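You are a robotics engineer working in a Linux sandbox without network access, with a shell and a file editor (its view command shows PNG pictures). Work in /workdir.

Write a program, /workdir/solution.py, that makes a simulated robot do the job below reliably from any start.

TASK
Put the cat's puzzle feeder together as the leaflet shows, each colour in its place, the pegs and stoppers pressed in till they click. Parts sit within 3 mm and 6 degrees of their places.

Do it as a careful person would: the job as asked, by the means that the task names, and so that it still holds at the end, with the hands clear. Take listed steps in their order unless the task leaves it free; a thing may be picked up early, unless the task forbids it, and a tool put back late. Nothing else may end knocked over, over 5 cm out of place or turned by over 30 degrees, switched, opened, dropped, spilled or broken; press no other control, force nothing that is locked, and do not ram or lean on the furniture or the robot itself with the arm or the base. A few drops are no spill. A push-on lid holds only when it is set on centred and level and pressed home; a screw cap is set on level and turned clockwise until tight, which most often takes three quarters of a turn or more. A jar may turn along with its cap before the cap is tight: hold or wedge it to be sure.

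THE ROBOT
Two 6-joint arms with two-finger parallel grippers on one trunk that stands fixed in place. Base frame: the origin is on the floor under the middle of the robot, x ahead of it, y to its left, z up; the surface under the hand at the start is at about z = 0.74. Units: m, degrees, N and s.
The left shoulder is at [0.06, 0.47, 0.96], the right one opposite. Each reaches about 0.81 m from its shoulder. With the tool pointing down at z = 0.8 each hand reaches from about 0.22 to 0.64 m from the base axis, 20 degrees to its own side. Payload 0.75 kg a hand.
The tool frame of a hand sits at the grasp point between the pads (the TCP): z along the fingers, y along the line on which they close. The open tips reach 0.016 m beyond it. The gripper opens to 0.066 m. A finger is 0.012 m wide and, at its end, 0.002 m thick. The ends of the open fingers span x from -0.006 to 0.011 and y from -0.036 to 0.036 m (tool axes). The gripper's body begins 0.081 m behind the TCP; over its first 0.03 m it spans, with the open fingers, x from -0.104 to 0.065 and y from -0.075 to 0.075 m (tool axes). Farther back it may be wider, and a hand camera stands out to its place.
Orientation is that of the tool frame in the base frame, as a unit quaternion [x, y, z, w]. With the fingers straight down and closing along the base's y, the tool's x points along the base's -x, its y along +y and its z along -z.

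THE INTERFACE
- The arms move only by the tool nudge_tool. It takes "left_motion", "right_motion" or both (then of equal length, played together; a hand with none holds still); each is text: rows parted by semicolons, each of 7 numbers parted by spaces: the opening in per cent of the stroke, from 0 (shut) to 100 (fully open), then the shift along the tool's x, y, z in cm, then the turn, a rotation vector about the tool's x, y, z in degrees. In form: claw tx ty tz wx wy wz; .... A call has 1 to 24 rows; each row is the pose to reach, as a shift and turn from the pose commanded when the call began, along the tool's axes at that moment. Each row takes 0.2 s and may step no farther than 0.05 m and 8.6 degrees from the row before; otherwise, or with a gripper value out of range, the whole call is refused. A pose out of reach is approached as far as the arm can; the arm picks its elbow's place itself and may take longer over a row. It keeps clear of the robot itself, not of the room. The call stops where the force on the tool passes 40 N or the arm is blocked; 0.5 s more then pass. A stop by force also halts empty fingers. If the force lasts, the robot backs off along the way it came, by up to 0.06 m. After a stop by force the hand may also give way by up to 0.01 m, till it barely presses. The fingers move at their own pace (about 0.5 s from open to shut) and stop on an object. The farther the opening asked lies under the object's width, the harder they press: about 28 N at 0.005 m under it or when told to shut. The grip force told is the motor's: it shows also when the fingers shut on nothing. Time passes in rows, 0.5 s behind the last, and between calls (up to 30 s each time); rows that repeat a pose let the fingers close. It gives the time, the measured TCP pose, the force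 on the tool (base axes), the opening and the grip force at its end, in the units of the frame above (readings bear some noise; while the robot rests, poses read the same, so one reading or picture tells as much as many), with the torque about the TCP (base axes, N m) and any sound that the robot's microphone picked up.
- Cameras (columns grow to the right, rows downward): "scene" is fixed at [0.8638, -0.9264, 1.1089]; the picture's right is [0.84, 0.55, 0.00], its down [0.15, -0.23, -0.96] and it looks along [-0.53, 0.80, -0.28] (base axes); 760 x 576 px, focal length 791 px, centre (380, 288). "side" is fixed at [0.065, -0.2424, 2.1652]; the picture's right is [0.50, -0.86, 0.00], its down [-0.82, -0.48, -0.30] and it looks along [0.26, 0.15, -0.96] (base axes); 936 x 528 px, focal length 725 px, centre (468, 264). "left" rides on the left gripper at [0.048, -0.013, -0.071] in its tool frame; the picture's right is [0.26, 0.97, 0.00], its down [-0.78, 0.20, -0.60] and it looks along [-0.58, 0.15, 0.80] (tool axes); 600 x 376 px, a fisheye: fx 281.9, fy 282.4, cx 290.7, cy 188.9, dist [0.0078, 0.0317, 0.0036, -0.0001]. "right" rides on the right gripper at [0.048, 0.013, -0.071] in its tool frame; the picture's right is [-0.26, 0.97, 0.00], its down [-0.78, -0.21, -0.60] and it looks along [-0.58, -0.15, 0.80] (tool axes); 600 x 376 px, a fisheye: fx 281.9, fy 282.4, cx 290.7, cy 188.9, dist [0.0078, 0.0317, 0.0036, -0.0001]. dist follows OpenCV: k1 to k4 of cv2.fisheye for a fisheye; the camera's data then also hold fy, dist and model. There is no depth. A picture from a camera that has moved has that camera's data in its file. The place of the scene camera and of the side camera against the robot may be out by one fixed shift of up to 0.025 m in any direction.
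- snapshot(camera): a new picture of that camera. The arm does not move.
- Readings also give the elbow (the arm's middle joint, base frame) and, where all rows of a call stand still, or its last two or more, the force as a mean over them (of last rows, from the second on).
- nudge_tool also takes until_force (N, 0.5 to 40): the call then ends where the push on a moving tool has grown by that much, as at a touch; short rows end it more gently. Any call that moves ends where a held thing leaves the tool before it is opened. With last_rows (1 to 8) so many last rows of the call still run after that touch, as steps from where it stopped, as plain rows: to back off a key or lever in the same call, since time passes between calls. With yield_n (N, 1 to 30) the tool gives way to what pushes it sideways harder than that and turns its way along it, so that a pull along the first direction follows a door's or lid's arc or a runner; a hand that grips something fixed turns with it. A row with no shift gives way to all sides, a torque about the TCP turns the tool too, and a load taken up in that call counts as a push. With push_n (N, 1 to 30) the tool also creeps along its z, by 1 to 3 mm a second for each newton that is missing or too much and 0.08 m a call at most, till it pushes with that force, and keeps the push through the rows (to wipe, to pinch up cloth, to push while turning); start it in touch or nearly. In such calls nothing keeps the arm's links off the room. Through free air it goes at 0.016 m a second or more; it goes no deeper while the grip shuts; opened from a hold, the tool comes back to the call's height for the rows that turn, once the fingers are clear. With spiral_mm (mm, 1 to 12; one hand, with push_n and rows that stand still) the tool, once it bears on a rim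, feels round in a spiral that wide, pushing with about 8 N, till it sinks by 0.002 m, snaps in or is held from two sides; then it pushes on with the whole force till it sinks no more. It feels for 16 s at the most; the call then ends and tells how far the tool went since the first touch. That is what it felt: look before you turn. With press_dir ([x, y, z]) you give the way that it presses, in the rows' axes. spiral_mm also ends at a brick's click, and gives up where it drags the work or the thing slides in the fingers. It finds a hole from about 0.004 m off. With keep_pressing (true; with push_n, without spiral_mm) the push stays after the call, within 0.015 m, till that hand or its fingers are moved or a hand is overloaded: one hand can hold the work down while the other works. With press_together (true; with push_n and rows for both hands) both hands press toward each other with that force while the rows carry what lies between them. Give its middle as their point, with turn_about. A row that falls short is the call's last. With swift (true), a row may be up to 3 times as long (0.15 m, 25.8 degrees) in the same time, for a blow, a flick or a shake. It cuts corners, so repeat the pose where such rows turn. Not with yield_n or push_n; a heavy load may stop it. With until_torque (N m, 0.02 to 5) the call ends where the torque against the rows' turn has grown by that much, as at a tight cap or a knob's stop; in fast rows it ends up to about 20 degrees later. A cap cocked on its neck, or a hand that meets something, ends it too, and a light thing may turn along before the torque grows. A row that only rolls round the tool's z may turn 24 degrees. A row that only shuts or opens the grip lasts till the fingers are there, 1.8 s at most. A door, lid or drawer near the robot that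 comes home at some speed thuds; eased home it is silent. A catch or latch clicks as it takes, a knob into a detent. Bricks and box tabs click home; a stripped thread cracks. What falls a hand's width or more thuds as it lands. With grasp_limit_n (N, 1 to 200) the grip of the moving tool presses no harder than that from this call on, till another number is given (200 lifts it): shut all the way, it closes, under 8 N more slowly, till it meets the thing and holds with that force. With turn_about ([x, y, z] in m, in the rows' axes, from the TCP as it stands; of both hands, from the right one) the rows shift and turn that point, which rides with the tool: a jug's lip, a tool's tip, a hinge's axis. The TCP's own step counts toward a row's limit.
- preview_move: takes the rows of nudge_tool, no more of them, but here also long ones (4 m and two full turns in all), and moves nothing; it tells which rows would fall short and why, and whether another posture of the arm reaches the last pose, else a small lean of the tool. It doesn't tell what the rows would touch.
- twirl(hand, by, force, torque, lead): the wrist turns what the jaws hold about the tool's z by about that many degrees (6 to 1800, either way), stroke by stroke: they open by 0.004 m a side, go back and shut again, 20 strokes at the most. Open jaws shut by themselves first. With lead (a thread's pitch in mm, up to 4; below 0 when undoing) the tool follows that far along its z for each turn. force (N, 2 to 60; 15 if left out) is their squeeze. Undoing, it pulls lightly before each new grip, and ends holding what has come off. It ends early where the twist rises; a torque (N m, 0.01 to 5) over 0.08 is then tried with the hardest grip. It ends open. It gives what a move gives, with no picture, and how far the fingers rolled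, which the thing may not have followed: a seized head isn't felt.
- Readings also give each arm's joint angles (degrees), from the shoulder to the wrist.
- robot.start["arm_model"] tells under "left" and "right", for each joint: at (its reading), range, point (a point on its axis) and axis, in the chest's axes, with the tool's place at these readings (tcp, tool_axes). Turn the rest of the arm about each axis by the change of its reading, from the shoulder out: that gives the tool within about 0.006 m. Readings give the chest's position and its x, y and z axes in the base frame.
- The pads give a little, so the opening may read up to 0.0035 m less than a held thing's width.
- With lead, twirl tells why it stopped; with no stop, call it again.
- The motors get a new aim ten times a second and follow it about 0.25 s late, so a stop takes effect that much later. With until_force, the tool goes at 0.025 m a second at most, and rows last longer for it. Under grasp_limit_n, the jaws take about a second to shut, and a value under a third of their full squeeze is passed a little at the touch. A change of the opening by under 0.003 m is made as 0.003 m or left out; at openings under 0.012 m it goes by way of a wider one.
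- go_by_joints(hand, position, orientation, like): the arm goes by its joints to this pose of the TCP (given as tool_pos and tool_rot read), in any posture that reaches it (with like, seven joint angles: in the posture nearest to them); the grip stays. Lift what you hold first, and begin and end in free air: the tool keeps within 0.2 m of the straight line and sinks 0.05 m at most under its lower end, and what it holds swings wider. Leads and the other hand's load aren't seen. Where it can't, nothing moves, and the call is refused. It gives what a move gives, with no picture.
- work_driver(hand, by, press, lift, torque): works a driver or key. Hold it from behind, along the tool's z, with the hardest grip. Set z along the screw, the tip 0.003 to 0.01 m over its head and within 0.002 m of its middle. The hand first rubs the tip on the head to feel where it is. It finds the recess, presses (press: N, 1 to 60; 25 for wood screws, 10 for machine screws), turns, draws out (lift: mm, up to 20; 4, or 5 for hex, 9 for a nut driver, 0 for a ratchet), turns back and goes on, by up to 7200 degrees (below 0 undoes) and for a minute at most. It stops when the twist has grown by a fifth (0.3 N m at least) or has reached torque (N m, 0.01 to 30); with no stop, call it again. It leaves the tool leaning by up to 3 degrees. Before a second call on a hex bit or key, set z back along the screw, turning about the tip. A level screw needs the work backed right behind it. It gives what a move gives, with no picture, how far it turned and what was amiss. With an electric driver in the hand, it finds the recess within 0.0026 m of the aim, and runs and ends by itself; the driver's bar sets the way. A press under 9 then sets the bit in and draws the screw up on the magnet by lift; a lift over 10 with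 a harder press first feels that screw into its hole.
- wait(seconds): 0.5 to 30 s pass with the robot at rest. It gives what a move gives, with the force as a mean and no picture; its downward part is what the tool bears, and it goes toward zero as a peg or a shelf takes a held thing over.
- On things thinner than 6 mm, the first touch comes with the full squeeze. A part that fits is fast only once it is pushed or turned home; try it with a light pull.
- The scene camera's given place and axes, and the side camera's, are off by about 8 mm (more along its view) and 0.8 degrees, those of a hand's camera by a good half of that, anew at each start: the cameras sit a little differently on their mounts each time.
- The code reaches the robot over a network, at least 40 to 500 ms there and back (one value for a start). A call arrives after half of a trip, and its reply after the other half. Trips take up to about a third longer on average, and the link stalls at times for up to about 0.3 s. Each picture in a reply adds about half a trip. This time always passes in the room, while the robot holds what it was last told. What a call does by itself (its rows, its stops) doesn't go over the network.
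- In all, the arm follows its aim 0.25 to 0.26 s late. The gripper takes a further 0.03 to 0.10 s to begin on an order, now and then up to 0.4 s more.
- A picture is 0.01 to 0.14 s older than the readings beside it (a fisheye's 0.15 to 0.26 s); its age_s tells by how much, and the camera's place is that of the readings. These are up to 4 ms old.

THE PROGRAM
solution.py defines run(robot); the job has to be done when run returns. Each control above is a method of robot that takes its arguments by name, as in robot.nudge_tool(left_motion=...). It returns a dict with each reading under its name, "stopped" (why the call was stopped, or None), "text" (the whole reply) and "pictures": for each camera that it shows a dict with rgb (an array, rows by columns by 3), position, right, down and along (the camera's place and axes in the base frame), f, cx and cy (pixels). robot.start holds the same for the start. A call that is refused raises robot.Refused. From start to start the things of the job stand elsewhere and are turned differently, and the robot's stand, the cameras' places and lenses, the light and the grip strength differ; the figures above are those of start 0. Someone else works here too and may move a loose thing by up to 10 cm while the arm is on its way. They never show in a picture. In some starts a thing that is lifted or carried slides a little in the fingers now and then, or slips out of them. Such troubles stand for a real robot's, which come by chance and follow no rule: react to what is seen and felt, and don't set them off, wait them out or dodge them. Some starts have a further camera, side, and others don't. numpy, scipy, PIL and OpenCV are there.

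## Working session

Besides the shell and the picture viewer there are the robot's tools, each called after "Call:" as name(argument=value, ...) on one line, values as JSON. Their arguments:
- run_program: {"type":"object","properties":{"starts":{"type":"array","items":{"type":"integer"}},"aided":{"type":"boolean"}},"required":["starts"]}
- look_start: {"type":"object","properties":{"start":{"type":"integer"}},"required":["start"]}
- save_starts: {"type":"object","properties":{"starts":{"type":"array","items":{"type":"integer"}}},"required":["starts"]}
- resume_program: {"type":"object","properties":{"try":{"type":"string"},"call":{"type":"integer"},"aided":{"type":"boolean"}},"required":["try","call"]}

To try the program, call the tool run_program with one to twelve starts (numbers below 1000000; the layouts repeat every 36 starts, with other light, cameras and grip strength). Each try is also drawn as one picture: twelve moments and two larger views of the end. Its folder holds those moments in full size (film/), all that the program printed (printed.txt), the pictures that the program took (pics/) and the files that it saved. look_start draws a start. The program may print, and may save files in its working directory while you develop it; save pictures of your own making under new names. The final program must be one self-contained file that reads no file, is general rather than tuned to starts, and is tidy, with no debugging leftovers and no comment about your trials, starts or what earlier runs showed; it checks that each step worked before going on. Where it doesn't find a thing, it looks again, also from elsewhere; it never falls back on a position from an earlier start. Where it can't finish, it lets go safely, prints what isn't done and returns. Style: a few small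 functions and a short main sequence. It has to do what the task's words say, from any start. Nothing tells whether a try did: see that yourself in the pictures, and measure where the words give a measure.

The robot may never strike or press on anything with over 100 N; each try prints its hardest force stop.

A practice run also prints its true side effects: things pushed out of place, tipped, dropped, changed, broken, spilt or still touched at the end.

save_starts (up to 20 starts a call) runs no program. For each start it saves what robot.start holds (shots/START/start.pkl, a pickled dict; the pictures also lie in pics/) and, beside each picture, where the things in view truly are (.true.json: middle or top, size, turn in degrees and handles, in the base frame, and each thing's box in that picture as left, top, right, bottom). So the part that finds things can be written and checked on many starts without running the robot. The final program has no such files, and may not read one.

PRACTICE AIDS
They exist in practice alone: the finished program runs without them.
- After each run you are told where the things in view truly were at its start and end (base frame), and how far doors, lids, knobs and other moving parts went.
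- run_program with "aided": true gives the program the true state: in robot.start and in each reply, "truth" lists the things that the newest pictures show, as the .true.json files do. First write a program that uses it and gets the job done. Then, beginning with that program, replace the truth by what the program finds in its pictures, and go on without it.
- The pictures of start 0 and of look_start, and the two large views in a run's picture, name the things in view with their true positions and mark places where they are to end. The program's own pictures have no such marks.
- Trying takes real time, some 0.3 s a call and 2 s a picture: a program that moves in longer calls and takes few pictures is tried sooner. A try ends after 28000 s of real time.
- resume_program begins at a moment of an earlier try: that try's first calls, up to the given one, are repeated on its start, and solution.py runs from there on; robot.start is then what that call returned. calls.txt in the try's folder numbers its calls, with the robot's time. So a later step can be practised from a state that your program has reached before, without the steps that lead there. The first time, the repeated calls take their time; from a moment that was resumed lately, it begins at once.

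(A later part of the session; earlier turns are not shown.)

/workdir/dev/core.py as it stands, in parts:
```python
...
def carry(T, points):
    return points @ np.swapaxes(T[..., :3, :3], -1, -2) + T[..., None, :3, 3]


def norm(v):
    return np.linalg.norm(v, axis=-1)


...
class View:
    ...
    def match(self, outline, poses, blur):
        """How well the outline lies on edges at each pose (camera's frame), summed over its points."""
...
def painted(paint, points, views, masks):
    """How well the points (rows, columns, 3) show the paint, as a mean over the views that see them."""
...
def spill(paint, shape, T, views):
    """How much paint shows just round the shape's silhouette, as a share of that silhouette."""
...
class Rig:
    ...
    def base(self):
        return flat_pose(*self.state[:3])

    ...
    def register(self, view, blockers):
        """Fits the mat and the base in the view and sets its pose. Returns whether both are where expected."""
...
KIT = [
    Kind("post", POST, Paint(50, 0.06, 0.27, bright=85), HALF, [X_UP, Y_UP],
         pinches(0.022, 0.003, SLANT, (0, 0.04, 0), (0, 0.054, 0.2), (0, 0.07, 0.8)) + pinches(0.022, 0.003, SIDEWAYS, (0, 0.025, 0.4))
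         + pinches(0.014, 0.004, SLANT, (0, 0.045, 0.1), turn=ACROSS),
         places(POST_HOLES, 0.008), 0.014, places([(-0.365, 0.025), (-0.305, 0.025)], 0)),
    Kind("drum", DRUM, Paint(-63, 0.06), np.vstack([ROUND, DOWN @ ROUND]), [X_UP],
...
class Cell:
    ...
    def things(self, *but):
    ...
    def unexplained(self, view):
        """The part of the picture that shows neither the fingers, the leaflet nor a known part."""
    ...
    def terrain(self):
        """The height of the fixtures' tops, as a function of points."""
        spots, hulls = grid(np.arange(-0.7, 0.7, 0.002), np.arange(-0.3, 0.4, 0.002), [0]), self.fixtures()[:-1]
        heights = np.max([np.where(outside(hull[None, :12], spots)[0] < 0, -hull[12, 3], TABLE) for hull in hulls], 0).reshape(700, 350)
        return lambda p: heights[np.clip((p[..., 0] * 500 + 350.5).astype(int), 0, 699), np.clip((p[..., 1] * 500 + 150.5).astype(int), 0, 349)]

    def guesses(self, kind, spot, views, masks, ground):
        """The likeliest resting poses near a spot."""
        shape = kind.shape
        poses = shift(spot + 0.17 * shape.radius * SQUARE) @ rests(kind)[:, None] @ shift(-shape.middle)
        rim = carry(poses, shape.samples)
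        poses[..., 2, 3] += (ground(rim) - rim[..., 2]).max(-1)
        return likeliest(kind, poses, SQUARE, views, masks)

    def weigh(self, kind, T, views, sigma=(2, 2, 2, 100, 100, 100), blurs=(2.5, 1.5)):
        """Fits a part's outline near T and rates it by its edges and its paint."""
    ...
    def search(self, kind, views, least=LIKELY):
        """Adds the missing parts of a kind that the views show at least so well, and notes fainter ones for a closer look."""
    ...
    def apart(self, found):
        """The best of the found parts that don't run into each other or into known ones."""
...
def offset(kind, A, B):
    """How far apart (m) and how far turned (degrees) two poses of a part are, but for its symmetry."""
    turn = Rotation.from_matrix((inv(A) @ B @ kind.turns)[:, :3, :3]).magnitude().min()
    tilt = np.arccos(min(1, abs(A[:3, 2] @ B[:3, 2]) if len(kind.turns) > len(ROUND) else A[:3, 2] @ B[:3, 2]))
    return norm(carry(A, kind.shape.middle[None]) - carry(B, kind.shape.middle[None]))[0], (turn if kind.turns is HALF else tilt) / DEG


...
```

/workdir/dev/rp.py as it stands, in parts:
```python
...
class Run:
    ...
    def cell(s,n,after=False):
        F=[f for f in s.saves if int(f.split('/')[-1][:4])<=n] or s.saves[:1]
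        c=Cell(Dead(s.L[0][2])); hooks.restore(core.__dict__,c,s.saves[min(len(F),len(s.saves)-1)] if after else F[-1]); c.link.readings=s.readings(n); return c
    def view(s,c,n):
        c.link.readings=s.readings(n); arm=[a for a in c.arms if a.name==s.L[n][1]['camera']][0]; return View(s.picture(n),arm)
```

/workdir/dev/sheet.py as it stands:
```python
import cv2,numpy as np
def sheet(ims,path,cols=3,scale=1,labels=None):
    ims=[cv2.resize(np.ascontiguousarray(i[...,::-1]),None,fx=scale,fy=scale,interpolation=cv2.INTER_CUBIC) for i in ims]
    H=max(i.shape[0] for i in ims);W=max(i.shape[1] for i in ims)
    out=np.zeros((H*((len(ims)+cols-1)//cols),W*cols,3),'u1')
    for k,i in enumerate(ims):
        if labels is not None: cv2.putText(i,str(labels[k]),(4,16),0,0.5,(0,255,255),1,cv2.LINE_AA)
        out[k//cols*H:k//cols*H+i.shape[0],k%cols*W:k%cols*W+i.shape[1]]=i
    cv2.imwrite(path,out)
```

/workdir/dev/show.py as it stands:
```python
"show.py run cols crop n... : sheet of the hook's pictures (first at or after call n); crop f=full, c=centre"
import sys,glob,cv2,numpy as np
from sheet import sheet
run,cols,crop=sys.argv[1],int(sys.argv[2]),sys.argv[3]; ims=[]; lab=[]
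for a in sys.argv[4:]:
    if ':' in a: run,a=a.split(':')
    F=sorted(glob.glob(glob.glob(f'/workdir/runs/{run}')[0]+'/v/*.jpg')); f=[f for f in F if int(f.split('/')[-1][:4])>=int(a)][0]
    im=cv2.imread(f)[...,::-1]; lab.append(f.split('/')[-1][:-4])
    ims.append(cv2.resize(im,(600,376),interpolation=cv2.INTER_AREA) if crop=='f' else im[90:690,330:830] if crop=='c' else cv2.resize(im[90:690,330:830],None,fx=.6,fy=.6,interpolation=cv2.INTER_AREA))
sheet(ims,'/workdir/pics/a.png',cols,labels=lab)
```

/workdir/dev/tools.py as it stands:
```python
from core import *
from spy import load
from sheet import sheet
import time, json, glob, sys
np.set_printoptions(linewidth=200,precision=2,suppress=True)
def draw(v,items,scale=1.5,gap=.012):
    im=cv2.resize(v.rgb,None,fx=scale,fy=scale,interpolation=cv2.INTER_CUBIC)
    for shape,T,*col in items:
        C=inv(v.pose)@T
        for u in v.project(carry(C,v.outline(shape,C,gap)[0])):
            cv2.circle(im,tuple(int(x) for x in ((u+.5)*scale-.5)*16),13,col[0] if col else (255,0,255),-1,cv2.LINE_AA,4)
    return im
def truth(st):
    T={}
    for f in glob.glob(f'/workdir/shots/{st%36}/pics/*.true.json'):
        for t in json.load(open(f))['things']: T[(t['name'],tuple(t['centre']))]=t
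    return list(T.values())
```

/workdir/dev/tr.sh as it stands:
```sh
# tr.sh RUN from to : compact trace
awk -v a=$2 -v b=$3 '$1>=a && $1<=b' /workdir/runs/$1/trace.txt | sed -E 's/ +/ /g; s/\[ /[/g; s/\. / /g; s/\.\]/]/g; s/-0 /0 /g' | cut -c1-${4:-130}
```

View /workdir/pics/a.png

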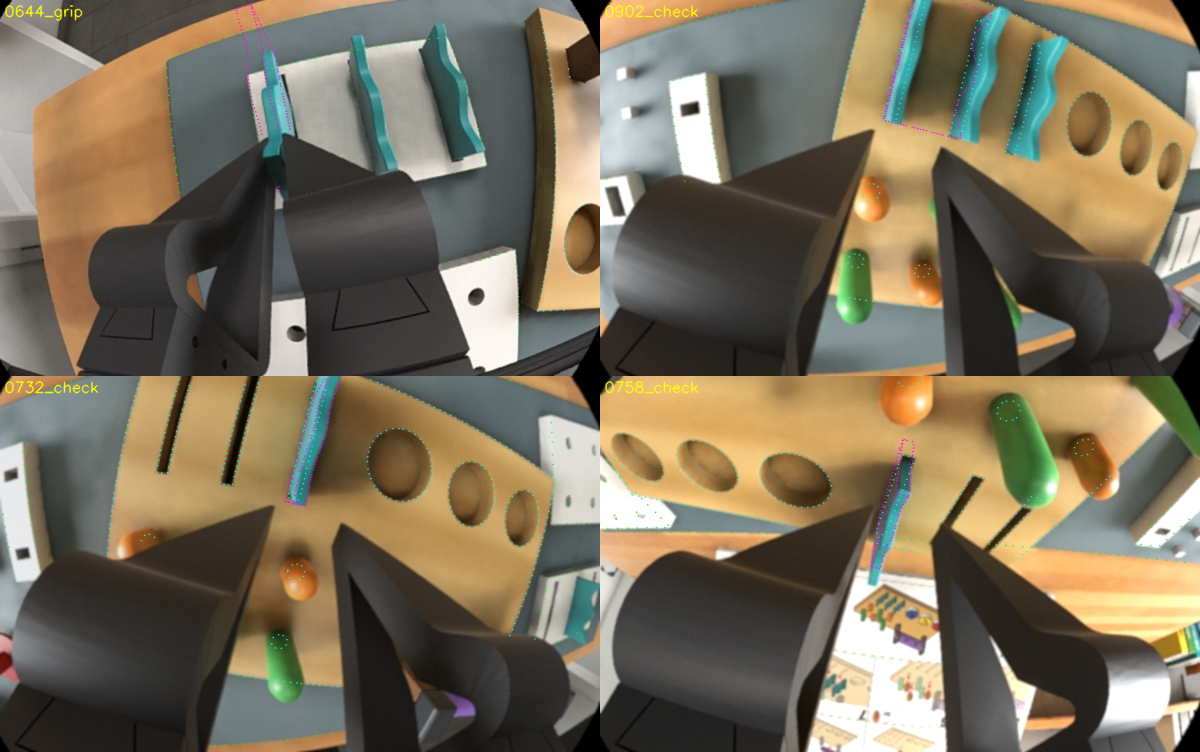

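```bash
cd /workdir/dev; python - <<'E'
import glob,re
for f in sorted(sum((glob.glob(f'/workdir/runs/{a}_*/trace.txt') for a in ('018','019','020','021')),[])):
    L=[re.sub(' +',' ',l).strip() for l in open(f)]; goal=False; kind=''
    for i,l in enumerate(L):
        m=re.match(r'\d+ plan (\D+) \[',l)
        if m: kind=m[1]
        if ' place ' in l: goal='GOAL' in l
        if ' at [' in l: at=l
        if 'TROUBLE' in l: goal=False
        if 'let_go' in l and goal:
            goal=False; rest=[]
            for x in L[i+1:]:
                rest.append(x)
                if re.search('DONE|plan|TROUBLE|push_home',x): break
            if 'DONE' not in rest[-1]: print(f.split('/')[3],kind,at[:28],'|',' ; '.join(x[:42] for x in rest if 'look' not in x))
        if 'INSPECT' in l:
            r=[x for x in L[i+1:i+14] if 'recheck' in x or '=====' in x]
            print('     inspect',f.split('/')[3],' '.join(x.split('recheck')[-1][:17] for x in r[:3]))
E
```

```text
     inspect 018_start253  0.85 [0.7 0. ]  0.77 [0.6 0.1]  0.59 [0.9 1.3]
018_start254 drum 162 at [-10. -14.3 -33.6] [  | 165 recheck 0.66 [22.1 22. ] ; 165 plan drum [-72.4 47.4 53. ] up [0.9 0.
     inspect 018_start254  0.73 [0.3 0.3]  0.83 [0.6 0.2]  0.85 [0.3 0.6]
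018_start257 well 942 at [ 1.7 0.5 -13.1] [ 0. | 945 recheck 0.83 [3.7 2.1] ; 945 plan well [88.8 99.3 26.7] up [-0. 0. 
018_start257 well 967 at [ 2.1 0.3 -12.5] [-0. | 970 recheck 0.84 [3.1 2.4] ; 970 plan well [89. 99.9 26. ] up [-0. 0. 1
018_start257 well 992 at [ 1. 0.6 -14.4] [ 0.3 | 995 recheck 0.87 [2.6 2.7] ; 995 plan well [ 88.4 100.4 25.6] up [-0. 0
018_start257 well 1017 at [ 0.4 0.8 -12.9] [ 0 | 1020 recheck 0.83 [2.9 2.2] ; 1020 plan well [89. 99.7 25.8] up [-0. 0. 
018_start257 well 1042 at [ 1.1 1.1 -13.3] [ 0 | 1045 recheck 0.85 [2.9 2.1] ; 1045 plan well [89.4 99.9 25.8] up [-0. 0.
018_start257 well 1067 at [ 1.1 1.2 -13.5] [ 0 | 1070 recheck 0.82 [2.8 2.5] ; 1070 plan well [ 88.9 100.6 25.7] up [-0. 
018_start257 well 1092 at [ 0.8 1. -12.9] [ 0. | 1095 recheck 0.81 [3. 2.2] ; 1095 plan well [ 89.5 100. 25.9] up [-0. 0
018_start257 well 1117 at [ 0.8 0.5 -13.4] [-0 | 1120 recheck 0.82 [2.6 2. ] ; 1120 plan well [ 89. 100. 25.5] up [-0. 0.
018_start257 well 1142 at [ 1.4 0.9 -12.9] [ 0 | 1145 recheck 0.85 [2.5 2.4] ; 1145 plan well [ 89.7 100. 25.4] up [-0. 0
018_start257 well 1218 at [ 1.1 1.2 -11.1] [ 0 | 1221 recheck 0.86 [3.9 3. ] ; 1221 plan well [46.5 57. 26.9] up [ 0. -0.
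018_start257 well 1249 at [ 0.9 1. -11.3] [ 0. | 1252 recheck 0.89 [3.9 3. ] ; 1252 plan well [46.6 57.1 26.8] up [-0. 0.
018_start257 well 1284 at [ -0.5 2.2 -12.5] [  | 1287 recheck 0.85 [3.5 2.4] ; 1287 plan well [45.3 57. 26.5] up [-0. -0.
018_start257 well 1315 at [ 0.9 2.2 -11. ] [ 0 | 1318 recheck 0.87 [3.9 1.9] ; 1318 plan well [45.2 57.3 26.9] up [ 0. -0
018_start257 well 1353 at [ 0.7 1.2 -10.2] [ 0 | 1356 recheck 0.84 [3.3 2.2] ; 1356 plan well [44.3 57.2 26.3] up [0. 0. 
018_start257 well 1384 at [ 0.3 1.4 -11.1] [ 0 | 1387 recheck 0.85 [3.7 1.5] ; 1387 plan well [43.7 57.4 26.7] up [-0. 0.
018_start257 well 1413 at [ 0.9 1.4 -10.7] [ 0 | 1416 recheck 0.88 [3.6 2.4] ; 1416 plan well [43.3 57.4 26.6] up [-0. -0
018_start257 well 1444 at [ 0.5 2.2 -12.1] [ 0 | 1447 recheck 0.85 [3.4 2.3] ; 1447 plan well [43. 57.5 26.4] up [ 0. -0.
018_start257 well 1489 at [ 0.8 1.6 -11.3] [ 0 | 1492 recheck 0.86 [3.3 2. ] ; 1492 plan well [42.3 57.4 26.3] up [0. 0. 
018_start257 well 1522 at [ -0.1 2.2 -12.4] [0 | 1525 recheck 0.82 [3.5 2. ] ; 1525 plan well [42.4 57.4 26.5] up [-0. 0.
018_start257 well 1553 at [ 1.1 1.5 -10.7] [ 0 | 1556 recheck 0.87 [4.3 2.9] ; 1556 plan well [42.9 58.3 27.2] up [ 0. -0
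018_start257 well 1618 at [ 0.9 2.4 -11.2] [ 0 | 1621 recheck 0.85 [4.1 2.1] ; 1621 plan well [40.6 60.2 26.9] up [0. 0. 
018_start257 well 1656 at [ 0.9 2.1 -11.2] [ 0 | 1659 recheck 0.84 [3.7 2. ] ; 1659 plan well [39.4 60.1 26.7] up [-0. 0.
018_start257 well 1691 at [ 1.2 3.8 -11.9] [ 0 | 1694 recheck 0.85 [3.6 2.2] ; 1694 plan well [39.1 60.5 26.6] up [-0. -0
018_start257 well 1722 at [ 0.9 1.8 -11.8] [ 0 | 1725 recheck 0.84 [4. 2.2] ; 1725 plan well [38.8 61.2 26.9] up [0. 0. 
018_start257 well 1753 at [ 0.1 1. -11.3] [ 0. | 1756 recheck 0.81 [3.2 1.9] ; 1756 plan well [37.9 60.8 26.2] up [-0. 0.
018_start257 well 1817 at [ -0.2 2. -11.9] [ 0 | 1820 recheck 0.82 [3.3 1.3] ; 1820 plan well [37.4 61.5 26.3] up [-0. -0
018_start257 well 1846 at [ 0.7 1.2 -12.2] [ 0 | 1849 recheck 0.85 [3.3 2.1] ; 1849 plan well [37.2 61.7 26.3] up [-0. -0
     inspect 018_start267  0.76 [0.7 1.1]  0.77 [0.4 0.3]  0.75 [1. 0.4]
018_start272 drum 220 at [ -1. 1. -21.7] [ 0.3 | 223 recheck 0.85 [2.7 0.4] ; 223 plan drum [123.1 -92.6 73.9] up [ 1. -
018_start272 drum 249 at [ -0.6 1.4 -21. ] [ 0 | 252 recheck 0.84 [3. 0.7] ; 252 plan drum [123.5 -92.3 74.2] up [ 1. -
018_start272 drum 278 at [ -0.4 0.7 -21.4] [0. | 281 recheck 0.85 [2.9 0.7] ; 281 plan drum [123.7 -92.4 74.2] up [ 1. 0
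018_start272 drum 307 at [ -1.1 0.8 -21.2] [0. | 310 recheck 0.85 [2.9 0.6] ; 310 plan drum [123. -92.7 74.1] up [ 1. 0.
018_start272 drum 336 at [ -0.3 0.7 -20.9] [ 0 | 339 recheck 0.84 [2.8 0.6] ; 339 plan drum [123.7 -92.8 74.2] up [ 1. -
018_start272 drum 365 at [ -0.7 0.4 -21.3] [ 0 | 368 recheck 0.85 [2.7 0.6] ; 368 plan drum [123.5 -92.9 74.1] up [ 1. 0
018_start272 drum 394 at [ -0.3 0.7 -21.1] [ 0 | 397 recheck 0.85 [3. 0.6] ; 397 plan drum [123.8 -92.2 74.2] up [ 1. 0
018_start272 drum 423 at [ -1.1 1. -21.3] [ 0. | 426 recheck 0.85 [2.8 0.7] ; 426 plan drum [123.2 -92.7 74.1] up [ 1. 0
018_start272 drum 452 at [ -0.7 0.7 -21.4] [ 0 | 455 recheck 0.86 [2.8 0.5] ; 455 plan drum [123.8 -92.6 74.2] up [ 1. 0
018_start272 drum 481 at [ -1.2 1. -21.7] [ 0. | 484 recheck 0.84 [2.8 0.8] ; 484 plan drum [123. -92.6 74.1] up [ 1. 0.
018_start272 drum 510 at [ -1. 1.1 -21.3] [ 0. | 513 recheck 0.84 [2.9 0.6] ; 513 plan drum [123.5 -92.3 74.1] up [ 1. 0
018_start272 drum 539 at [ -1. 0.5 -21.6] [ 0. | 542 recheck 0.85 [2.9 0.7] ; 542 plan drum [123.2 -92.6 74.2] up [ 1. 0
018_start272 drum 568 at [ -0.4 0.3 -21.4] [ 0 | 571 recheck 0.86 [2.8 0.6] ; 571 plan drum [123.7 -92.7 74.1] up [ 1. -
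018_start272 drum 597 at [ -1.2 0.7 -21.3] [-0 | 600 recheck 0.86 [2.7 0.6] ; 600 plan drum [123.3 -92.9 74.1] up [ 1. 0
018_start272 drum 626 at [ -0. 0.4 -21.7] [ 0. | 629 recheck 0.84 [2.8 0.6] ; 629 plan drum [123.9 -92.7 74.2] up [ 1. -
018_start272 drum 655 at [ -0.6 0.4 -21.1] [0. | 658 recheck 0.84 [2.7 0.6] ; 658 plan drum [123.7 -92.8 74.1] up [ 1. -
018_start272 drum 684 at [ -0.5 0.5 -21.2] [-0 | 687 recheck 0.85 [2.8 0.7] ; 687 plan drum [123.8 -92.6 74.2] up [ 1. -
018_start272 drum 713 at [ -0.7 0.4 -21.4] [0. | 716 recheck 0.83 [2.7 0.7] ; 716 plan drum [123.2 -92.9 74.1] up [ 1. 0
018_start272 drum 742 at [ -0.2 0.5 -21.5] [ 0 | 745 recheck 0.84 [2.8 0.5] ; 745 TROUBLE it didn't stay in place
     inspect 018_start274  0.72 [0.1 0.1]  0.73 [1.1 3.6]  0.76 [0.7 0.4]
018_start276 short peg 948 at [ 0.3 -3.3 -20.8] [-0 | 951 recheck 0.31 [ 6.1 83.2] ; 956 recheck 0.75 [ 5.1 90. ] ; 956 plan short peg [93.2 65.4 31. ] up [ 1
     inspect 018_start280  0.86 [1.1 4.1]  0.83 [1.3 2.6]  0.76 [0.4 0.2]
     inspect 018_start282  0.71 [0.4 0.3]  0.76 [0.5 0.1]  0.80 [0.4 0.1]
018_start287 short peg 578 at [ 2. -2.2 -23.2] [-0. | 581 recheck 0.00 [0. 0.] ; 587 recheck 0.84 [ 7.2 90. ] ; 587 plan short peg [ -43. -134.8 31. ] up 
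018_start287 short peg 709 at [ -1.9 -1.4 -20.1] [  | 712 recheck 0.82 [ 7.8 90. ] ; 712 plan short peg [ -58. -136.7 31. ] up 
     inspect 018_start287  0.81 [1.6 2.9]  0.79 [0.4 0.5]  0.77 [0.2 0.3]
     inspect 019_start292  0.68 [0.5 0.3]  0.77 [0.7 0.1]  0.77 [0.4 0.1]
019_start294 drum 123 at [ -0.3 -0.8 -21.8] [- | 126 recheck 0.81 [2.9 0. ] ; 126 plan drum [-71.9 59.8 72.1] up [ 0.9 0
019_start294 stopper 254 at [ -0.6 0.4 -13.8] [0. | 257 recheck 0.76 [1.2 0.6] ; 257 push_home
     inspect 019_start294  0.71 [0.5 0.4]  0.79 [0.4 0.4]  0.80 [0.4 0.5]
     inspect 019_start295  0.76 [0.6 0.2]  0.79 [0.6 0. ]  0.81 [0.5 0.2]
019_start297 drum 126 at [ 1.2 1.5 -22.1] [ 0. | 129 recheck 0.79 [2.9 0.1] ; 129 plan drum [-76.1 60. 74.3] up [ 1. -0.
019_start297 drum 151 at [ 0.3 1.7 -21.8] [ 0. | 154 recheck 0.78 [3.7 0.4] ; 154 plan drum [-76.1 60.2 75.2] up [ 1. -0
     inspect 019_start297  0.71 [0.6 0.4]  0.81 [0.8 0.1]  0.81 [0.1 0.1]
     inspect 019_start298  0.76 [0.6 0.3]  0.77 [0.5 0. ]  0.81 [0.4 0.5]
     inspect 019_start299  0.66 [1. 0.3]  0.69 [0.6 0.2]  0.74 [0.6 0.3]
     inspect 019_start300  0.71 [0.3 0.4]  0.69 [0.6 0.1]  0.78 [0.4 0.1]
019_start301 drum 140 at [ -0.4 0.7 -23. ] [ 0 | 143 recheck 0.69 [5.2 0.6] ; 143 plan drum [-79.3 60. 75.2] up [ 0.8 0.
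     inspect 019_start301  0.70 [0.4 0.4]  0.76 [0.4 0.4]  0.81 [0.4 0.3]
019_start302 drum 308 at [ 0.3 0.4 -23.1] [ 0. | 311 recheck 0.80 [3.5 1. ] ; 311 plan drum [-79.1 56. 75.2] up [ 1. -0.
     inspect 019_start305  0.65 [0.6 0.3]  0.78 [0.7 0. ]  0.71 [0.7 0. ]
     inspect 020_start306  0.69 [0.2 0.5]  0.75 [0.5 0.1]  0.76 [0.5 0.2]
     inspect 020_start307  0.70 [0.4 0.2]  0.73 [0.4 0.5]  0.75 [0.4 0.2]
020_start309 drum 152 at [ -0.5 0.9 -22.4] [0. | 155 recheck 0.69 [3.4 3.1] ; 155 plan drum [-74.4 59.6 75.4] up [ 0.9 0
020_start309 drum 177 at [ 0.1 -1.1 -22. ] [-0 | 180 recheck 0.69 [3.6 2. ] ; 180 plan drum [-75.2 58.7 75.6] up [ 0.8 0
020_start309 drum 204 at [ -0.6 1. -21.2] [0.1 | 207 recheck 0.54 [5. 2.3] ; 207 plan drum [-75. 60.8 76.7] up [ 0.9 0.
020_start309 stopper 388 at [ -1.2 -0.2 -15.7] [- | 391 recheck 0.69 [2.3 0. ] ; 391 push_home
     inspect 020_start309  0.66 [0.3 0.8]  0.81 [0.5 0. ]  0.79 [0.4 0.2]
     inspect 020_start311  0.64 [0.5 0.2]  0.82 [0.3 0.3]  0.81 [0.4 0.2]
020_start313 drum 138 at [ -0.2 0.2 -21.1] [-0 | 141 recheck 0.78 [3.4 0.1] ; 141 plan drum [-71.7 60.3 72. ] up [ 1. 0.
     inspect 020_start313  0.65 [0.6 0.5]  0.75 [0.4 0.3]  0.70 [0.6 0.3]
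     inspect 020_start314  0.68 [0.3 0.1]  0.82 [0.7 0.2]  0.85 [0.2 0.2]
     inspect 020_start315  0.70 [0.7 0.2]  0.81 [0.8 0.2]  0.84 [0.6 0.2]
     inspect 020_start317  0.63 [0.1 0.5]  0.80 [0.3 0.2]  0.74 [0.7 0. ]
020_start319 drum 206 at [ -0.6 0.2 -22. ] [ 0 | 209 recheck 0.77 [2.5 0.4] ; 209 plan drum [-72.2 59.4 72. ] up [1. 0. 
     inspect 020_start319  0.64 [0.6 0.5]  0.82 [0.8 0. ]  0.81 [0.4 0.2]
     inspect 020_start338  0.69 [0.3 0.3]  0.79 [0.8 0.1]  0.81 [0.6 0.3]
021_start325 drum 122 at [ -0.8 -0.8 -21.4] [- | 125 recheck 0.74 [2.8 0.2] ; 125 plan drum [ 73.4 -96.3 72. ] up [ 1. -
     inspect 021_start325  0.83 [0.4 0. ]  0.81 [0.5 0.5]  0.62 [0.6 1. ]
     inspect 021_start329  0.87 [0.1 0.1]  0.82 [0.2 0. ]  0.71 [0.5 0.1]
021_start339 post 182 at [ 1.1 3.2 -8. ] [ 0.4 | 185 recheck 0.61 [28.5 97.3] ; 185 plan post [144.8 -70.9 38. ] up [ 0. 1
021_start339 fence 729 at [ -1.3 -0.6 -13.4] [- | 732 recheck 0.64 [3.1 2.4] ; 732 plan fence [-13.4 64.4 28.2] up [ 0. -
021_start339 fence 755 at [ 0.2 -1. -13.1] [-0. | 758 recheck 0.47 [0.6 0.8] ; 762 recheck 0.64 [ 5.5 12.5] ; 762 plan fence [-10.6 71.3 31. ] up [ 0.1 
021_start339 fence 899 at [ 0.6 0.3 -13.1] [-0. | 902 recheck 0.54 [17.1 89.9] ; 902 plan fence [-71. 85.1 33. ] up [ 1. -0
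     inspect 021_start339  0.78 [0.5 0.4]  0.50 [21.1 91.2]  0.55 [1.3 0.4]
021_start344 post 165 at [ -0.5 0.2 -14.4] [0. | 168 recheck 0.53 [0.7 5.3] ; 168 plan post [183.4 -81.8 50.5] up [-0. 0
     inspect 021_start344  0.58 [0.2 0.6]  0.81 [0.5 0.6]  0.83 [0.1 0.2]
     inspect 021_start348  0.69 [0.5 0.4]  0.71 [0.2 0.3]  0.75 [0.6 0.2]
     inspect 021_start352  0.76 [2. 2.1]  0.81 [1.5 3.8]  0.74 [0.6 0.1]
     inspect 021_start356  0.67 [0.5 0.3]  0.74 [0.2 0.2]  0.80 [0.5 0.1]
021_start357 drum 160 at [ -0.7 1.1 -22.5] [ 0 | 163 recheck 0.84 [3.3 0.6] ; 163 plan drum [-77. 59.3 74.4] up [ 1. -0.
     inspect 021_start357  0.72 [0.1 0. ]  0.72 [0.7 0.1]  0.79 [0.6 0.3]
     inspect 021_start358  0.66 [0.5 0.1]  0.79 [0.6 0.3]  0.78 [0.7 0.2]
     inspect 021_start359  0.79 [0.1 0.5]  0.72 [0.6 0. ]  0.73 [0.9 0.1]
```

```bash
cd /workdir/dev; cat ../src/p3_vision.py
```

```text
# ---------------------------------------------------------------- pictures

Paint = namedtuple("Paint", "hue dull vivid dark bright shade", defaults=(1, 0, 300, 9))


class View:
    """One picture of a hand camera, with the arm's readings and the camera's pose."""

    def __init__(self, picture, arm, fingers=True):
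        self.picture, self.rgb, self.arm, self.maps = picture, picture["rgb"], arm, {}
        self.focal, self.centre = np.array([picture["f"], picture["fy"]]), np.array([picture["cx"], picture["cy"]])
        self.lens = np.r_[picture["dist"][::-1], 1]
        self.q, self.pose = arm.q, arm.tool() @ arm.mount
        self.tones = (cv2.GaussianBlur(np.sqrt(self.rgb + np.float32(8)), (0, 0), 0.7) * 320).astype(np.int16)
        self.clear = cv2.circle(np.zeros(self.rgb.shape[:2], np.uint8), self.centre.astype(int), 307, 1, -1)
        for side, corners in product((1, -1) if fingers else (), FINGER_FACETS):
            self.blot(self.clear, carry(inv(arm.mount), (corners + arm.width / 2 * Y) * [1, side, 1]))
        self.clear = cv2.erode(self.clear, np.ones((7, 7)), borderValue=0)

    def project(self, points):
        """Pixels of points given in the camera's frame."""
        off = np.sqrt(points[..., 0] ** 2 + points[..., 1] ** 2) + 1e-9
        angle = np.minimum(np.arctan2(off, points[..., 2]), 2)
        return points[..., :2] * (angle * np.polyval(self.lens, angle * angle) / off)[..., None] * self.focal + self.centre

    def blot(self, mask, rim):
        cv2.fillPoly(mask, [self.project(rim).round().astype(np.int32)], 0)

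    def sees(self, points, blockers=None):
        """Which points (camera's frame) are in the picture and behind neither the fingers nor the blockers."""
        free = self.sample(self.clear, self.project(points)[None])[0] > 0 if len(points) else np.zeros(0, bool)
        if blockers is not None and len(blockers):
            free[free] = ~hidden(np.zeros(3), points[free], blockers, 0.0007)
        return free

    def outline(self, shape, T, gap, blockers=None):
        """The part of the shape's outline that shows when the shape stands at T in the camera's frame."""
        outline = shape.outline(inv(T)[:3, 3], gap)
        seen = self.sees(carry(T, outline[0]), blockers)
        return [a[seen] for a in outline]

    @staticmethod
    def sample(image, pixels):
        pixels = pixels.astype(np.float32)
        return cv2.remap(image, pixels[..., 0], pixels[..., 1], cv2.INTER_LINEAR).astype(np.float32)

    def likeness(self, paint):
        """How much each pixel looks like a paint, 0 to 255: by hue, saturation, brightness and brightness against what is round it."""
        if paint not in self.maps:
            hue, dull, vivid, dark, bright, shade = paint
            r, g, b = cv2.split(cv2.GaussianBlur(self.rgb * self.arm.gains.astype(np.float32), (0, 0), 0.8))
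            light = r + g + b
            tint = (r - g + 0.577j * (r + g - 2 * b)) / (light + 30) * np.complex64(np.exp(-1j * hue * DEG))
            stray = abs(tint.imag) / (0.03 + 0.13 * abs(tint.real))
            margins = (np.minimum(tint.real - dull, vivid - tint.real) / (0.02 + 0.15 * dull), (1 - stray) * 3,
                       np.minimum(light - 3 * dark, 3 * bright - light) / 30, (shade - light / (cv2.blur(light, (61, 61)) + 1)) / 0.06)
            self.maps[paint] = (255 * np.prod([0.5 + 0.5 * np.tanh(m) for m in margins], 0)).astype(np.uint8)
        return self.maps[paint]

    def edge_map(self, blur):
        """Blurred edge strength as a vector at twice the edge's angle, so that crossing edges count against."""
        if blur not in self.maps:
            du, dv = (cv2.Sobel(self.tones, cv2.CV_32F, *order) / 64 for order in ((1, 0), (0, 1)))
            uu, uv, vv = (cv2.transform(a, np.ones((1, 3))) for a in (du * du, du * dv, dv * dv))
            strength = np.dstack([vv - uu, -2 * uv]) / (np.sqrt(uu + vv)[..., None] + 15) ** 2
            self.maps[blur] = (cv2.GaussianBlur(strength * self.clear[..., None], (0, 0), blur) * (1 + blur) * 500).astype(np.int16)
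        return self.maps[blur]

    def match(self, outline, poses, blur):
        """How well the outline lies on edges at each pose (camera's frame), summed over its points."""
        points, along, plain = outline
        if not len(points):
            return np.zeros(len(poses))
        if len(poses) > 2000:
            return np.concatenate([self.match(outline, some, blur) for some in np.array_split(poses, len(poses) // 1000)])
        pixels = self.project(carry(poses, points))
        u, v = np.moveaxis(self.project(carry(poses, points + 1e-4 * along)) - pixels, -1, 0)
        edge = self.sample(self.edge_map(blur), pixels)
        return ((edge[..., 0] * (u * u - v * v) + edge[..., 1] * 2 * u * v) / (u * u + v * v + 1e-12)) @ plain / 1000

    def nearest_edges(self, pixels, across, reach):
        """The offset to the best edge across each pixel, and a weight for it."""
        steps = np.arange(-reach - 1, reach + 1.01, 0.5)
        line = pixels[:, None] + steps[:, None] * across[:, None]
        tones = sum(self.sample(self.tones, line + k * across[:, None, ::-1] * [1, -1]) for k in (-1.2, 0, 1.2)) / 48
        slope = norm(tones[:, 2:] - tones[:, :-2])
        before, here, after = slope[:, :-2], slope[:, 1:-1], slope[:, 2:]
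        weight = ((here >= after) & (here > before)) * (here / (here + 12)) ** 2
        best = np.arange(len(pixels)), np.argmax(weight * np.exp(-(steps[2:-2] / reach) ** 2), 1)
        fine = 0.25 * (after - before)[best] / np.maximum((2 * here - before - after)[best], 1e-6)
        return steps[2:-2][best[1]] + np.clip(fine, -0.5, 0.5), weight[best]


@dataclass
class Fit:
    x: np.ndarray
    spread: np.ndarray
    hits: np.ndarray
    counts: np.ndarray

    @property
    def share(self):
        return self.hits.sum() / (self.counts.sum() + 5)


def climb(frames, targets, spread, blurs, tries=400):
    """A random search for the offsets, on less and less blurred edges."""
    best, root = np.zeros((1, len(spread))), np.linalg.cholesky(spread)
    for k, blur in enumerate(blurs):
        x = best[RNG.integers(len(best), size=tries)] + 0.65 ** k * RNG.normal(size=(tries, len(root))) @ root.T
        x[:len(best)] = best
        poses = frames(x)
        score = sum(view.match(view.outline(shape, poses[0, i], 0.03, blockers), poses[:, i], blur)
                    for i, (view, shape, blockers) in enumerate(targets))
        best = x[np.argsort(-score)[:6]]
    return best[0]


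def fit(frames, targets, spread, blurs=(), reaches=(5, 3, 2, 2), gap=0.012, trust=1.0):
    """Finds the offsets x that lay outlines on picture edges, given their prior covariance and the trust in an edge point.

    targets lists (view, shape, blockers); frames maps rows of x to each target's pose in its camera's frame.
    """
    x, prior = climb(frames, targets, spread, blurs), np.linalg.inv(spread) / trust
    for reach in reaches:
        poses = frames(x + 1e-6 * np.eye(len(x) + 1, len(x), -1))
        rows = [np.zeros((0, len(x) + 4))]
        for i, (view, shape, blockers) in enumerate(targets):
            points, along, plain = view.outline(shape, poses[0, i], gap, blockers)
            if len(points):
                pixels = view.project(carry(poses[:, i], points))
                across = unit(view.project(carry(poses[0, i], points + 1e-4 * along)) - pixels[0])[:, ::-1] * [1, -1]
                slopes = ((pixels[1:] - pixels[0]) * across).sum(-1).T / 1e-6
                rows.append(np.c_[(slopes, *view.nearest_edges(pixels[0], across, reach), plain, np.full(len(points), i))])
        rows, step = np.vstack(rows), 0 * x
        slopes, (offset, weight, plain, which) = rows[:, :-4], rows[:, -4:].T
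        for _ in range(4):
            weighted = slopes.T * 2 * weight * plain / (1 + ((offset - slopes @ step) * 4 / reach) ** 2)
            information = weighted @ slopes + prior
            step = np.linalg.solve(information, weighted @ offset - prior @ x)
        x = x + step
    hit = (abs(offset - slopes @ step) < 1) & (weight > 0.12)
    return Fit(x, np.linalg.inv(information), *(np.bincount(which.astype(int), w, len(targets)) for w in (hit * plain, plain)))


def fit_pose(shape, T, views, sigma, about=None, blockers=lambda view: None, **options):
    """Refines the pose of a shape in several views; sigma is the prior spread of a twist in the frame about."""
    about, cameras = T if about is None else about, np.array([inv(view.pose) for view in views])
    found = fit(lambda x: cameras @ (about @ twist(x) @ inv(about) @ T)[:, None],
                [(view, shape, blockers(view)) for view in views], np.diag(np.square(sigma)), **options)
    return about @ twist(found.x) @ inv(about) @ T, found


def painted(paint, points, views, masks):
    """How well the points (rows, columns, 3) show the paint, as a mean over the views that see them."""
    total, weight = 0, 4
    for view, mask in zip(views, masks):
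        local = carry(inv(view.pose).astype(np.float32), points.astype(np.float32))
        pixels = view.project(local)
        seen = view.sample(mask, pixels) / (norm(local) ** 2 + 0.02)
        total, weight = total + seen * view.sample(view.likeness(paint), pixels) / 255, weight + seen
    return total / weight


def spill(paint, shape, T, views):
    """How much paint shows just round the shape's silhouette, as a share of that silhouette."""
    square, shares = grid(*[np.linspace(-1.5, 1.5, 21)] * 2) * shape.radius, []
    for view in views:
        eye, points = view.pose[:3, 3], carry(T, shape.middle[None]) + square @ view.pose[:3, :2].T
        covered = hidden(eye, 2 * points - eye, shape.bounds(T), 0.0008)
        shares.append(painted(paint, points[None], [view], [view.clear])[0] @ ~covered / (covered.sum() + 1))
    return np.mean(shares)


def sweep(shape, poses, views, sigma, blurs, keep=6):
    """Tries a shape that shows from above at many poses, and refines the best few that differ."""
    score, found = 0, []
    for camera, view in ((inv(view.pose), view) for view in views):
        score += view.match(shape.outline(inv(camera @ poses[len(poses) // 2])[:3, 3], 0.06), camera @ poses, blurs[0])
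    poses = poses[np.argsort(-score)[:2000]]
    while len(found) < keep and len(poses):
        found.append(fit_pose(shape, poses[0], views, sigma, blurs=blurs, reaches=(6, 4, 3, 2)))
        poses = poses[norm(carry(poses, shape.corners) - carry(poses[0], shape.corners)).max(1) > 0.03]
    return max(found, key=lambda one: one[1].hits.sum() * one[1].share)


def find_mount(pictures, arm):
    """Where the camera sits on the hand, from the open fingers in its pictures."""
    views = [View(picture, arm, False) for picture in pictures]
    for view in views:
        view.pose = np.eye(4)
    return inv(fit_pose(OpenFingers, inv(MOUNTS[arm.side]), views, np.array([4, 4, 5, 4, 4, 4]) * 1e-3,
                        blurs=(4, 4, 2.5, 2.5, 1.5, 1), reaches=(6, 4, 3, 2))[0])
```

```bash
cd /workdir/dev; export OMP_NUM_THREADS=1 OPENBLAS_NUM_THREADS=1; cat > d2.py <<'E'
from rp import *
def test(name,n,kindname,gi,after=True):
    R=Run(name); c=R.cell(n,after); kind=[k for k in KIT if k.name==kindname][0]
    sn=max(s for s in R.snaps if s<=n); v=R.view(c,sn)
    part=min((p for p in c.parts if p.kind is kind and p.goal is None),key=lambda p:norm(p.centre-(c.rig.base@kind.goals[gi])[:3,3]))
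    part.pose=c.rig.base@kind.goals[gi]; print(name,n,'reg',c.rig.register(v,c.things()))
    c.parts.remove(part)
    best=c.weigh(kind,part.pose,[v],(2,2,1,50,50,70),(3.5,2.5,1.5)); masks=[c.unexplained(v)]
    home=c.weigh(kind,part.pose,[v],(.5,.5,.5,10,10,10),())
    others=[c.weigh(kind,T,[v]) for T in c.guesses(kind,part.centre,[v],masks,c.terrain())]
    for tag,o in [('home',home),('near',best)]+[('other'+'*'*(o in c.apart(others)),o) for o in others]:
        pts=carry(o.pose,kind.shape.middle+.85*(kind.shape.samples-kind.shape.middle))
        print('  ',tag,'%.2f'%o.score,'spill %.2f'%spill(kind.paint,kind.shape,o.pose,[v]),'fill %.2f'%painted(kind.paint,pts[None],[v],[v.clear])[0].mean(),'masked %.2f'%painted(kind.paint,pts[None],[v],masks)[0].mean(),(np.array(offset(kind,part.pose,o.pose))*[1e3,1]).round(1))
    return c,v,part
if __name__=='__main__':
    test('021_start339',902,'fence',2); test('021_start339',1254,'fence',1,False if 0 else True); test('021_start339',732,'fence',0); test('021_start339',758,'fence',0)
    test('021_start344',168,'post',0);test('021_start357',163,'drum',0);test('020_start309',155,'drum',0);test('020_start313',141,'drum',0)
E
python d2.py
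```

```text
021_start339 902 reg True
   home 0.28 spill 1.47 fill 0.21 masked 0.21 [0.1 1.2]
   near 0.58 spill 1.10 fill 0.61 masked 0.61 [7.1 3.5]
   other 0.28 spill 0.29 fill 0.30 masked 0.30 [ 13.  101.9]
   other* 0.33 spill 0.29 fill 0.32 masked 0.32 [13.8 88.6]
   other 0.32 spill 0.30 fill 0.32 masked 0.32 [12.2 62.9]
   other 0.26 spill 0.28 fill 0.33 masked 0.33 [14.8 93.3]
021_start339 1254 reg True
   home 0.76 spill 1.55 fill 0.67 masked 0.67 [0.2 0.2]
   near 0.75 spill 1.55 fill 0.66 masked 0.66 [0.2 1.1]
   other* 0.46 spill 0.20 fill 0.46 masked 0.31 [19.6 89.3]
   other 0.37 spill 0.25 fill 0.37 masked 0.30 [18.3 98.1]
   other 0.22 spill 0.32 fill 0.25 masked 0.22 [15.5 98.1]
   other* 0.31 spill 0.38 fill 0.09 masked 0.00 [ 23.1 119.9]
021_start339 732 reg True
   home 0.60 spill 0.04 fill 0.78 masked 0.78 [1.3 1.5]
   near 0.64 spill 0.01 fill 0.76 masked 0.76 [1.9 3.9]
   other* 0.24 spill 0.10 fill 0.14 masked 0.14 [18.4 90.3]
   other* 0.30 spill 0.01 fill 0.34 masked 0.34 [ 16.2 111.1]
   other 0.29 spill 0.01 fill 0.32 masked 0.32 [20.3 87.3]
   other 0.28 spill 0.00 fill 0.30 masked 0.30 [22.9 98.8]
021_start339 758 reg True
   home 0.43 spill 0.06 fill 0.43 masked 0.43 [0.3 0.7]
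   near 0.51 spill 0.04 fill 0.37 masked 0.37 [1.2 2.5]
   other 0.05 spill 0.15 fill 0.00 masked 0.00 [21.1 70.2]
   other* 0.32 spill 0.05 fill 0.29 masked 0.29 [25.2 97.5]
   other* 0.27 spill 0.02 fill 0.27 masked 0.27 [25.7 88.2]
   other* 0.23 spill 0.07 fill 0.21 masked 0.21 [18.4 99.8]Traceback (most recent call last):
  File "/workdir/dev/d2.py", line 17, in <module>
    test('021_start344',168,'post',0);test('021_start357',163,'drum',0);test('020_start309',155,'drum',0);test('020_start313',141,'drum',0)
    ~~~~^^^^^^^^^^^^^^^^^^^^^^^^^^^^^
  File "/workdir/dev/d2.py", line 5, in test
    part=min((p for p in c.parts if p.kind is kind and p.goal is None),key=lambda p:norm(p.centre-(c.rig.base@kind.goals[gi])[:3,3]))
ValueError: min() iterable argument is empty
```

```bash
cd /workdir/dev; sh tr.sh 021_start339 104 219 130 | tail -42; python show.py 021_start339 2 f 150 173 185 187
```

```text
 155 grip 68/154 w12.7 [-0.6 0 0 0.2 0.5 0 ] slid -0.01 reg 447/457
 157 at [-1.4 -0.5 2.1] [-0.2 0.2 -0.1] F [-2 -4 4]
 159 at [-1.4 -0.4 -6.2] [-0.1 0.5 0 ] F [-4 0 4]
 161 at [-1.7 2.1 -6.5] [0.8 0.3 0.1] F [-5 -8 12]
 163 at [-1.7 2.2 -6.6] [0.8 0.1 0.1] F [1 2 10]
 165 at [-1.4 2.2 -6.8] [0.8 0.1 0.1] F [2 2 13]
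 167 at [0.2 -0.5 8.2] [-0.5 0.1 -0.2] F [2 4 -6]
 168 grip 75/153 w12.7 [0.4 0 0 0 -0.6 0.1] slid 0.11 reg 455/468
 170 at [-1 -0.3 2.7] [-0.1 0.2 -0.1] F [-2 -4 4]
 172 at [0.1 -0.2 -6.4] [-0.1 -0.1 -0.1] F [-3 -8 6]
 174 at [0.4 2.1 -7.4] [0.8 0 -0.1] F [-8 -11 14]
 176 at [1 2.8 -8.1] [0.5 -0.1 -0.2] F [3 3 10]
 178 at [0.8 3.1 -8 ] [0.6 0.1 -0.2] F [-4 -8 12]
 180 at [1 3.2 -8.1] [0.5 -0.3 0 ] F [2 -1 8]
 182 at [1.1 3.2 -8 ] [0.4 -0.3 -0.2] F [-2 -5 1]
 182 let_go w12.7
 185 recheck 0.61 [28.5 97.3]
 185 plan post [144.8 -70.9 38 ] up [0 1 -0.1] right w14 o30 lean 37 c0.1 doubt 0.0 (False,)
 187 recheck 0.67 [8 7.8]
 187 TROUBLE the post lies otherwise
 187 recover
 187 plan post [145.8 -64.8 32.9] up [0 1 0] right w14 o30 lean 30 c0.1 doubt 0.4 (False,)
 189 recheck 0.65 [0.2 0 ]
 194 closed w12.7 miss [1 0.5 -0.7 0 0.3 -0.1]
 196 grip 131/147 w12.7 [-0.3 -0.2 -0.3 0 -0.1 0.2] slid 0.05 reg 165/192
 196 place GOAL [135.9 -95 8 ] cost 1.6 rest 0.0 lean -60 q [66 40 105 -77 61 -42]
 198 grip 134/148 w12.7 [0 0 0.1 0.1 0.2 -0.1] slid 0.01 reg 486/500
 200 at [-0.9 -0.7 8.2] [-0.2 0.3 0.1] F [-4 -6 4]
 201 grip 133/148 w12.7 [0 0 -0.1 0 -0.1 0 ] slid 0.01 reg 455/468
 203 at [-1.1 -0.3 2.4] [-0.4 0.3 0 ] F [-4 -8 5]
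 205 at [-0.3 0.6 -2.1] [0.3 0.3 -0.3] F [-5 -9 11]
 207 at [0 -0.3 8.1] [-0.4 0.1 0.1] F [4 8 -7]
 208 grip 135/148 w12.7 [0 0 0 0 0.1 0 ] slid -0.00 reg 456/469
 210 at [1 -0.6 2.4] [-0.2 0.1 -0.2] F [-3 -8 4]
 212 at [-0.3 0.3 -6.5] [0.1 0.1 -0.2] F [-2 -8 4]
 214 at [-0.2 0.7 -14.7] [0.3 0.2 0 ] F [-2 -6 6]
 216 at [-0.3 0.7 -14.7] [0.3 0.2 0 ] F [-1 2 -0]
 216 let_go w12.7
 219 recheck 0.80 [0.5 1.3]
 219 DONE post 115
 219 ===== drum [-75 60 72]
 219 plan drum [-401.6 87.8 19.7] up [1 0 0] left w38 o54 lean 31 c0.0 doubt 0.0 (False,)
```

View /workdir/pics/a.png

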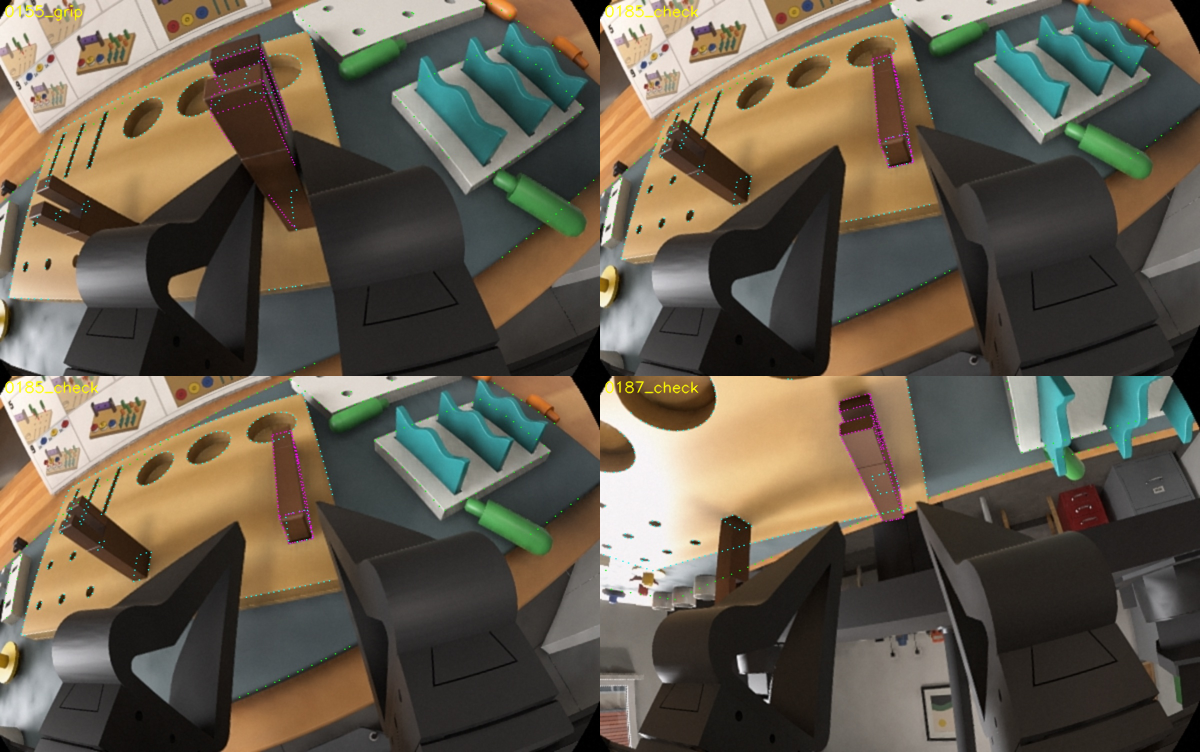

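```bash
cd /workdir/dev; python - <<'E'
import glob,re,collections,numpy as np
E=dict(post=14,drum=23,fence=14,well=14,cover=7,peg=13,stopper=14); S=collections.defaultdict(list); G=collections.defaultdict(list)
for f in sorted(sum((glob.glob(f'/workdir/runs/{a}_*/trace.txt') for a in ('018','019','020','021')),[])):
    if '018_start257' in f or '018_start272' in f: continue
    L=[re.sub(' +',' ',l).strip() for l in open(f)]; goal=False; kind=''
    for i,l in enumerate(L):
        m=re.match(r'\d+ plan (\D+) \[',l)
        if m: kind=m[1].split()[-1]
        if ' place ' in l: goal=l.split()[2] if l.split()[2] in('GOAL','rack') else None
        if ' at [' in l: z=float(re.findall(r'-?\d+\.?\d*',l.split('at')[1])[2])
        m=re.match(r'(\d+) grip (\d+)/(\d+)',l)
        if m: G[kind].append((int(m[2])/(int(m[3])+5),f.split('/')[3][9:]+':'+m[1]))
        if 'TROUBLE' in l: goal=False
        if 'let_go' in l and goal:
            S[kind,goal].append((z+E[kind],f.split('/')[3][9:]+':'+l.split()[0])); goal=None
for k,v in sorted(S.items()): v.sort(); print(k,len(v),'med %.1f'%v[len(v)//2][0],' '.join('%.1f(%s)'%a for a in v[-5:]))
for k,v in sorted(G.items()): s=np.array([a[0] for a in v]); print(k,len(s),np.percentile(s,[2,5,10,25,50]).round(2),(s<.35).mean().round(3),(s<.5).mean().round(3))
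E
```

```text
('cover', 'GOAL') 110 med 1.0 1.9(319:909) 1.9(338:734) 2.0(301:652) 2.0(356:721) 2.5(298:736)
('drum', 'GOAL') 51 med 0.9 1.6(325:122) 1.8(309:204) 1.8(348:143) 1.9(313:138) 1.9(315:145)
('fence', 'GOAL') 115 med 0.1 3.6(309:775) 3.7(305:589) 4.5(317:557) 4.6(356:530) 5.1(267:706)
('fence', 'rack') 1 med 2.8 2.8(287:1096)
('peg', 'GOAL') 224 med -0.2 1.3(282:231) 1.4(359:303) 1.5(294:368) 1.6(325:492) 1.7(292:319)
('peg', 'rack') 28 med 0.7 1.2(309:665) 1.3(305:404) 1.3(313:439) 1.4(319:591) 4.7(287:877)
('post', 'GOAL') 78 med -0.1 2.2(344:117) 2.3(356:141) 2.4(300:117) 4.2(302:282) 6.0(339:182)
('post', 'rack') 1 med -0.3 -0.3(302:217)
('stopper', 'GOAL') 77 med 0.3 1.8(274:281) 2.1(319:419) 2.1(325:254) 2.3(267:281) 5.6(344:300)
('well', 'GOAL') 111 med 0.8 1.7(299:639) 1.8(311:609) 2.1(357:724) 2.3(314:767) 2.5(276:1206)
cover 354 [0.6  0.68 0.72 0.79 0.84] 0.0 0.006
drum 162 [0.26 0.4  0.52 0.66 0.73] 0.031 0.08
fence 436 [0.27 0.36 0.5  0.68 0.78] 0.044 0.106
peg 1068 [0.2  0.32 0.43 0.6  0.72] 0.065 0.14
post 314 [0.28 0.42 0.56 0.69 0.77] 0.045 0.067
stopper 390 [0.1  0.18 0.26 0.45 0.61] 0.151 0.313
well 371 [0.64 0.67 0.7  0.75 0.81] 0.0 0.003
```

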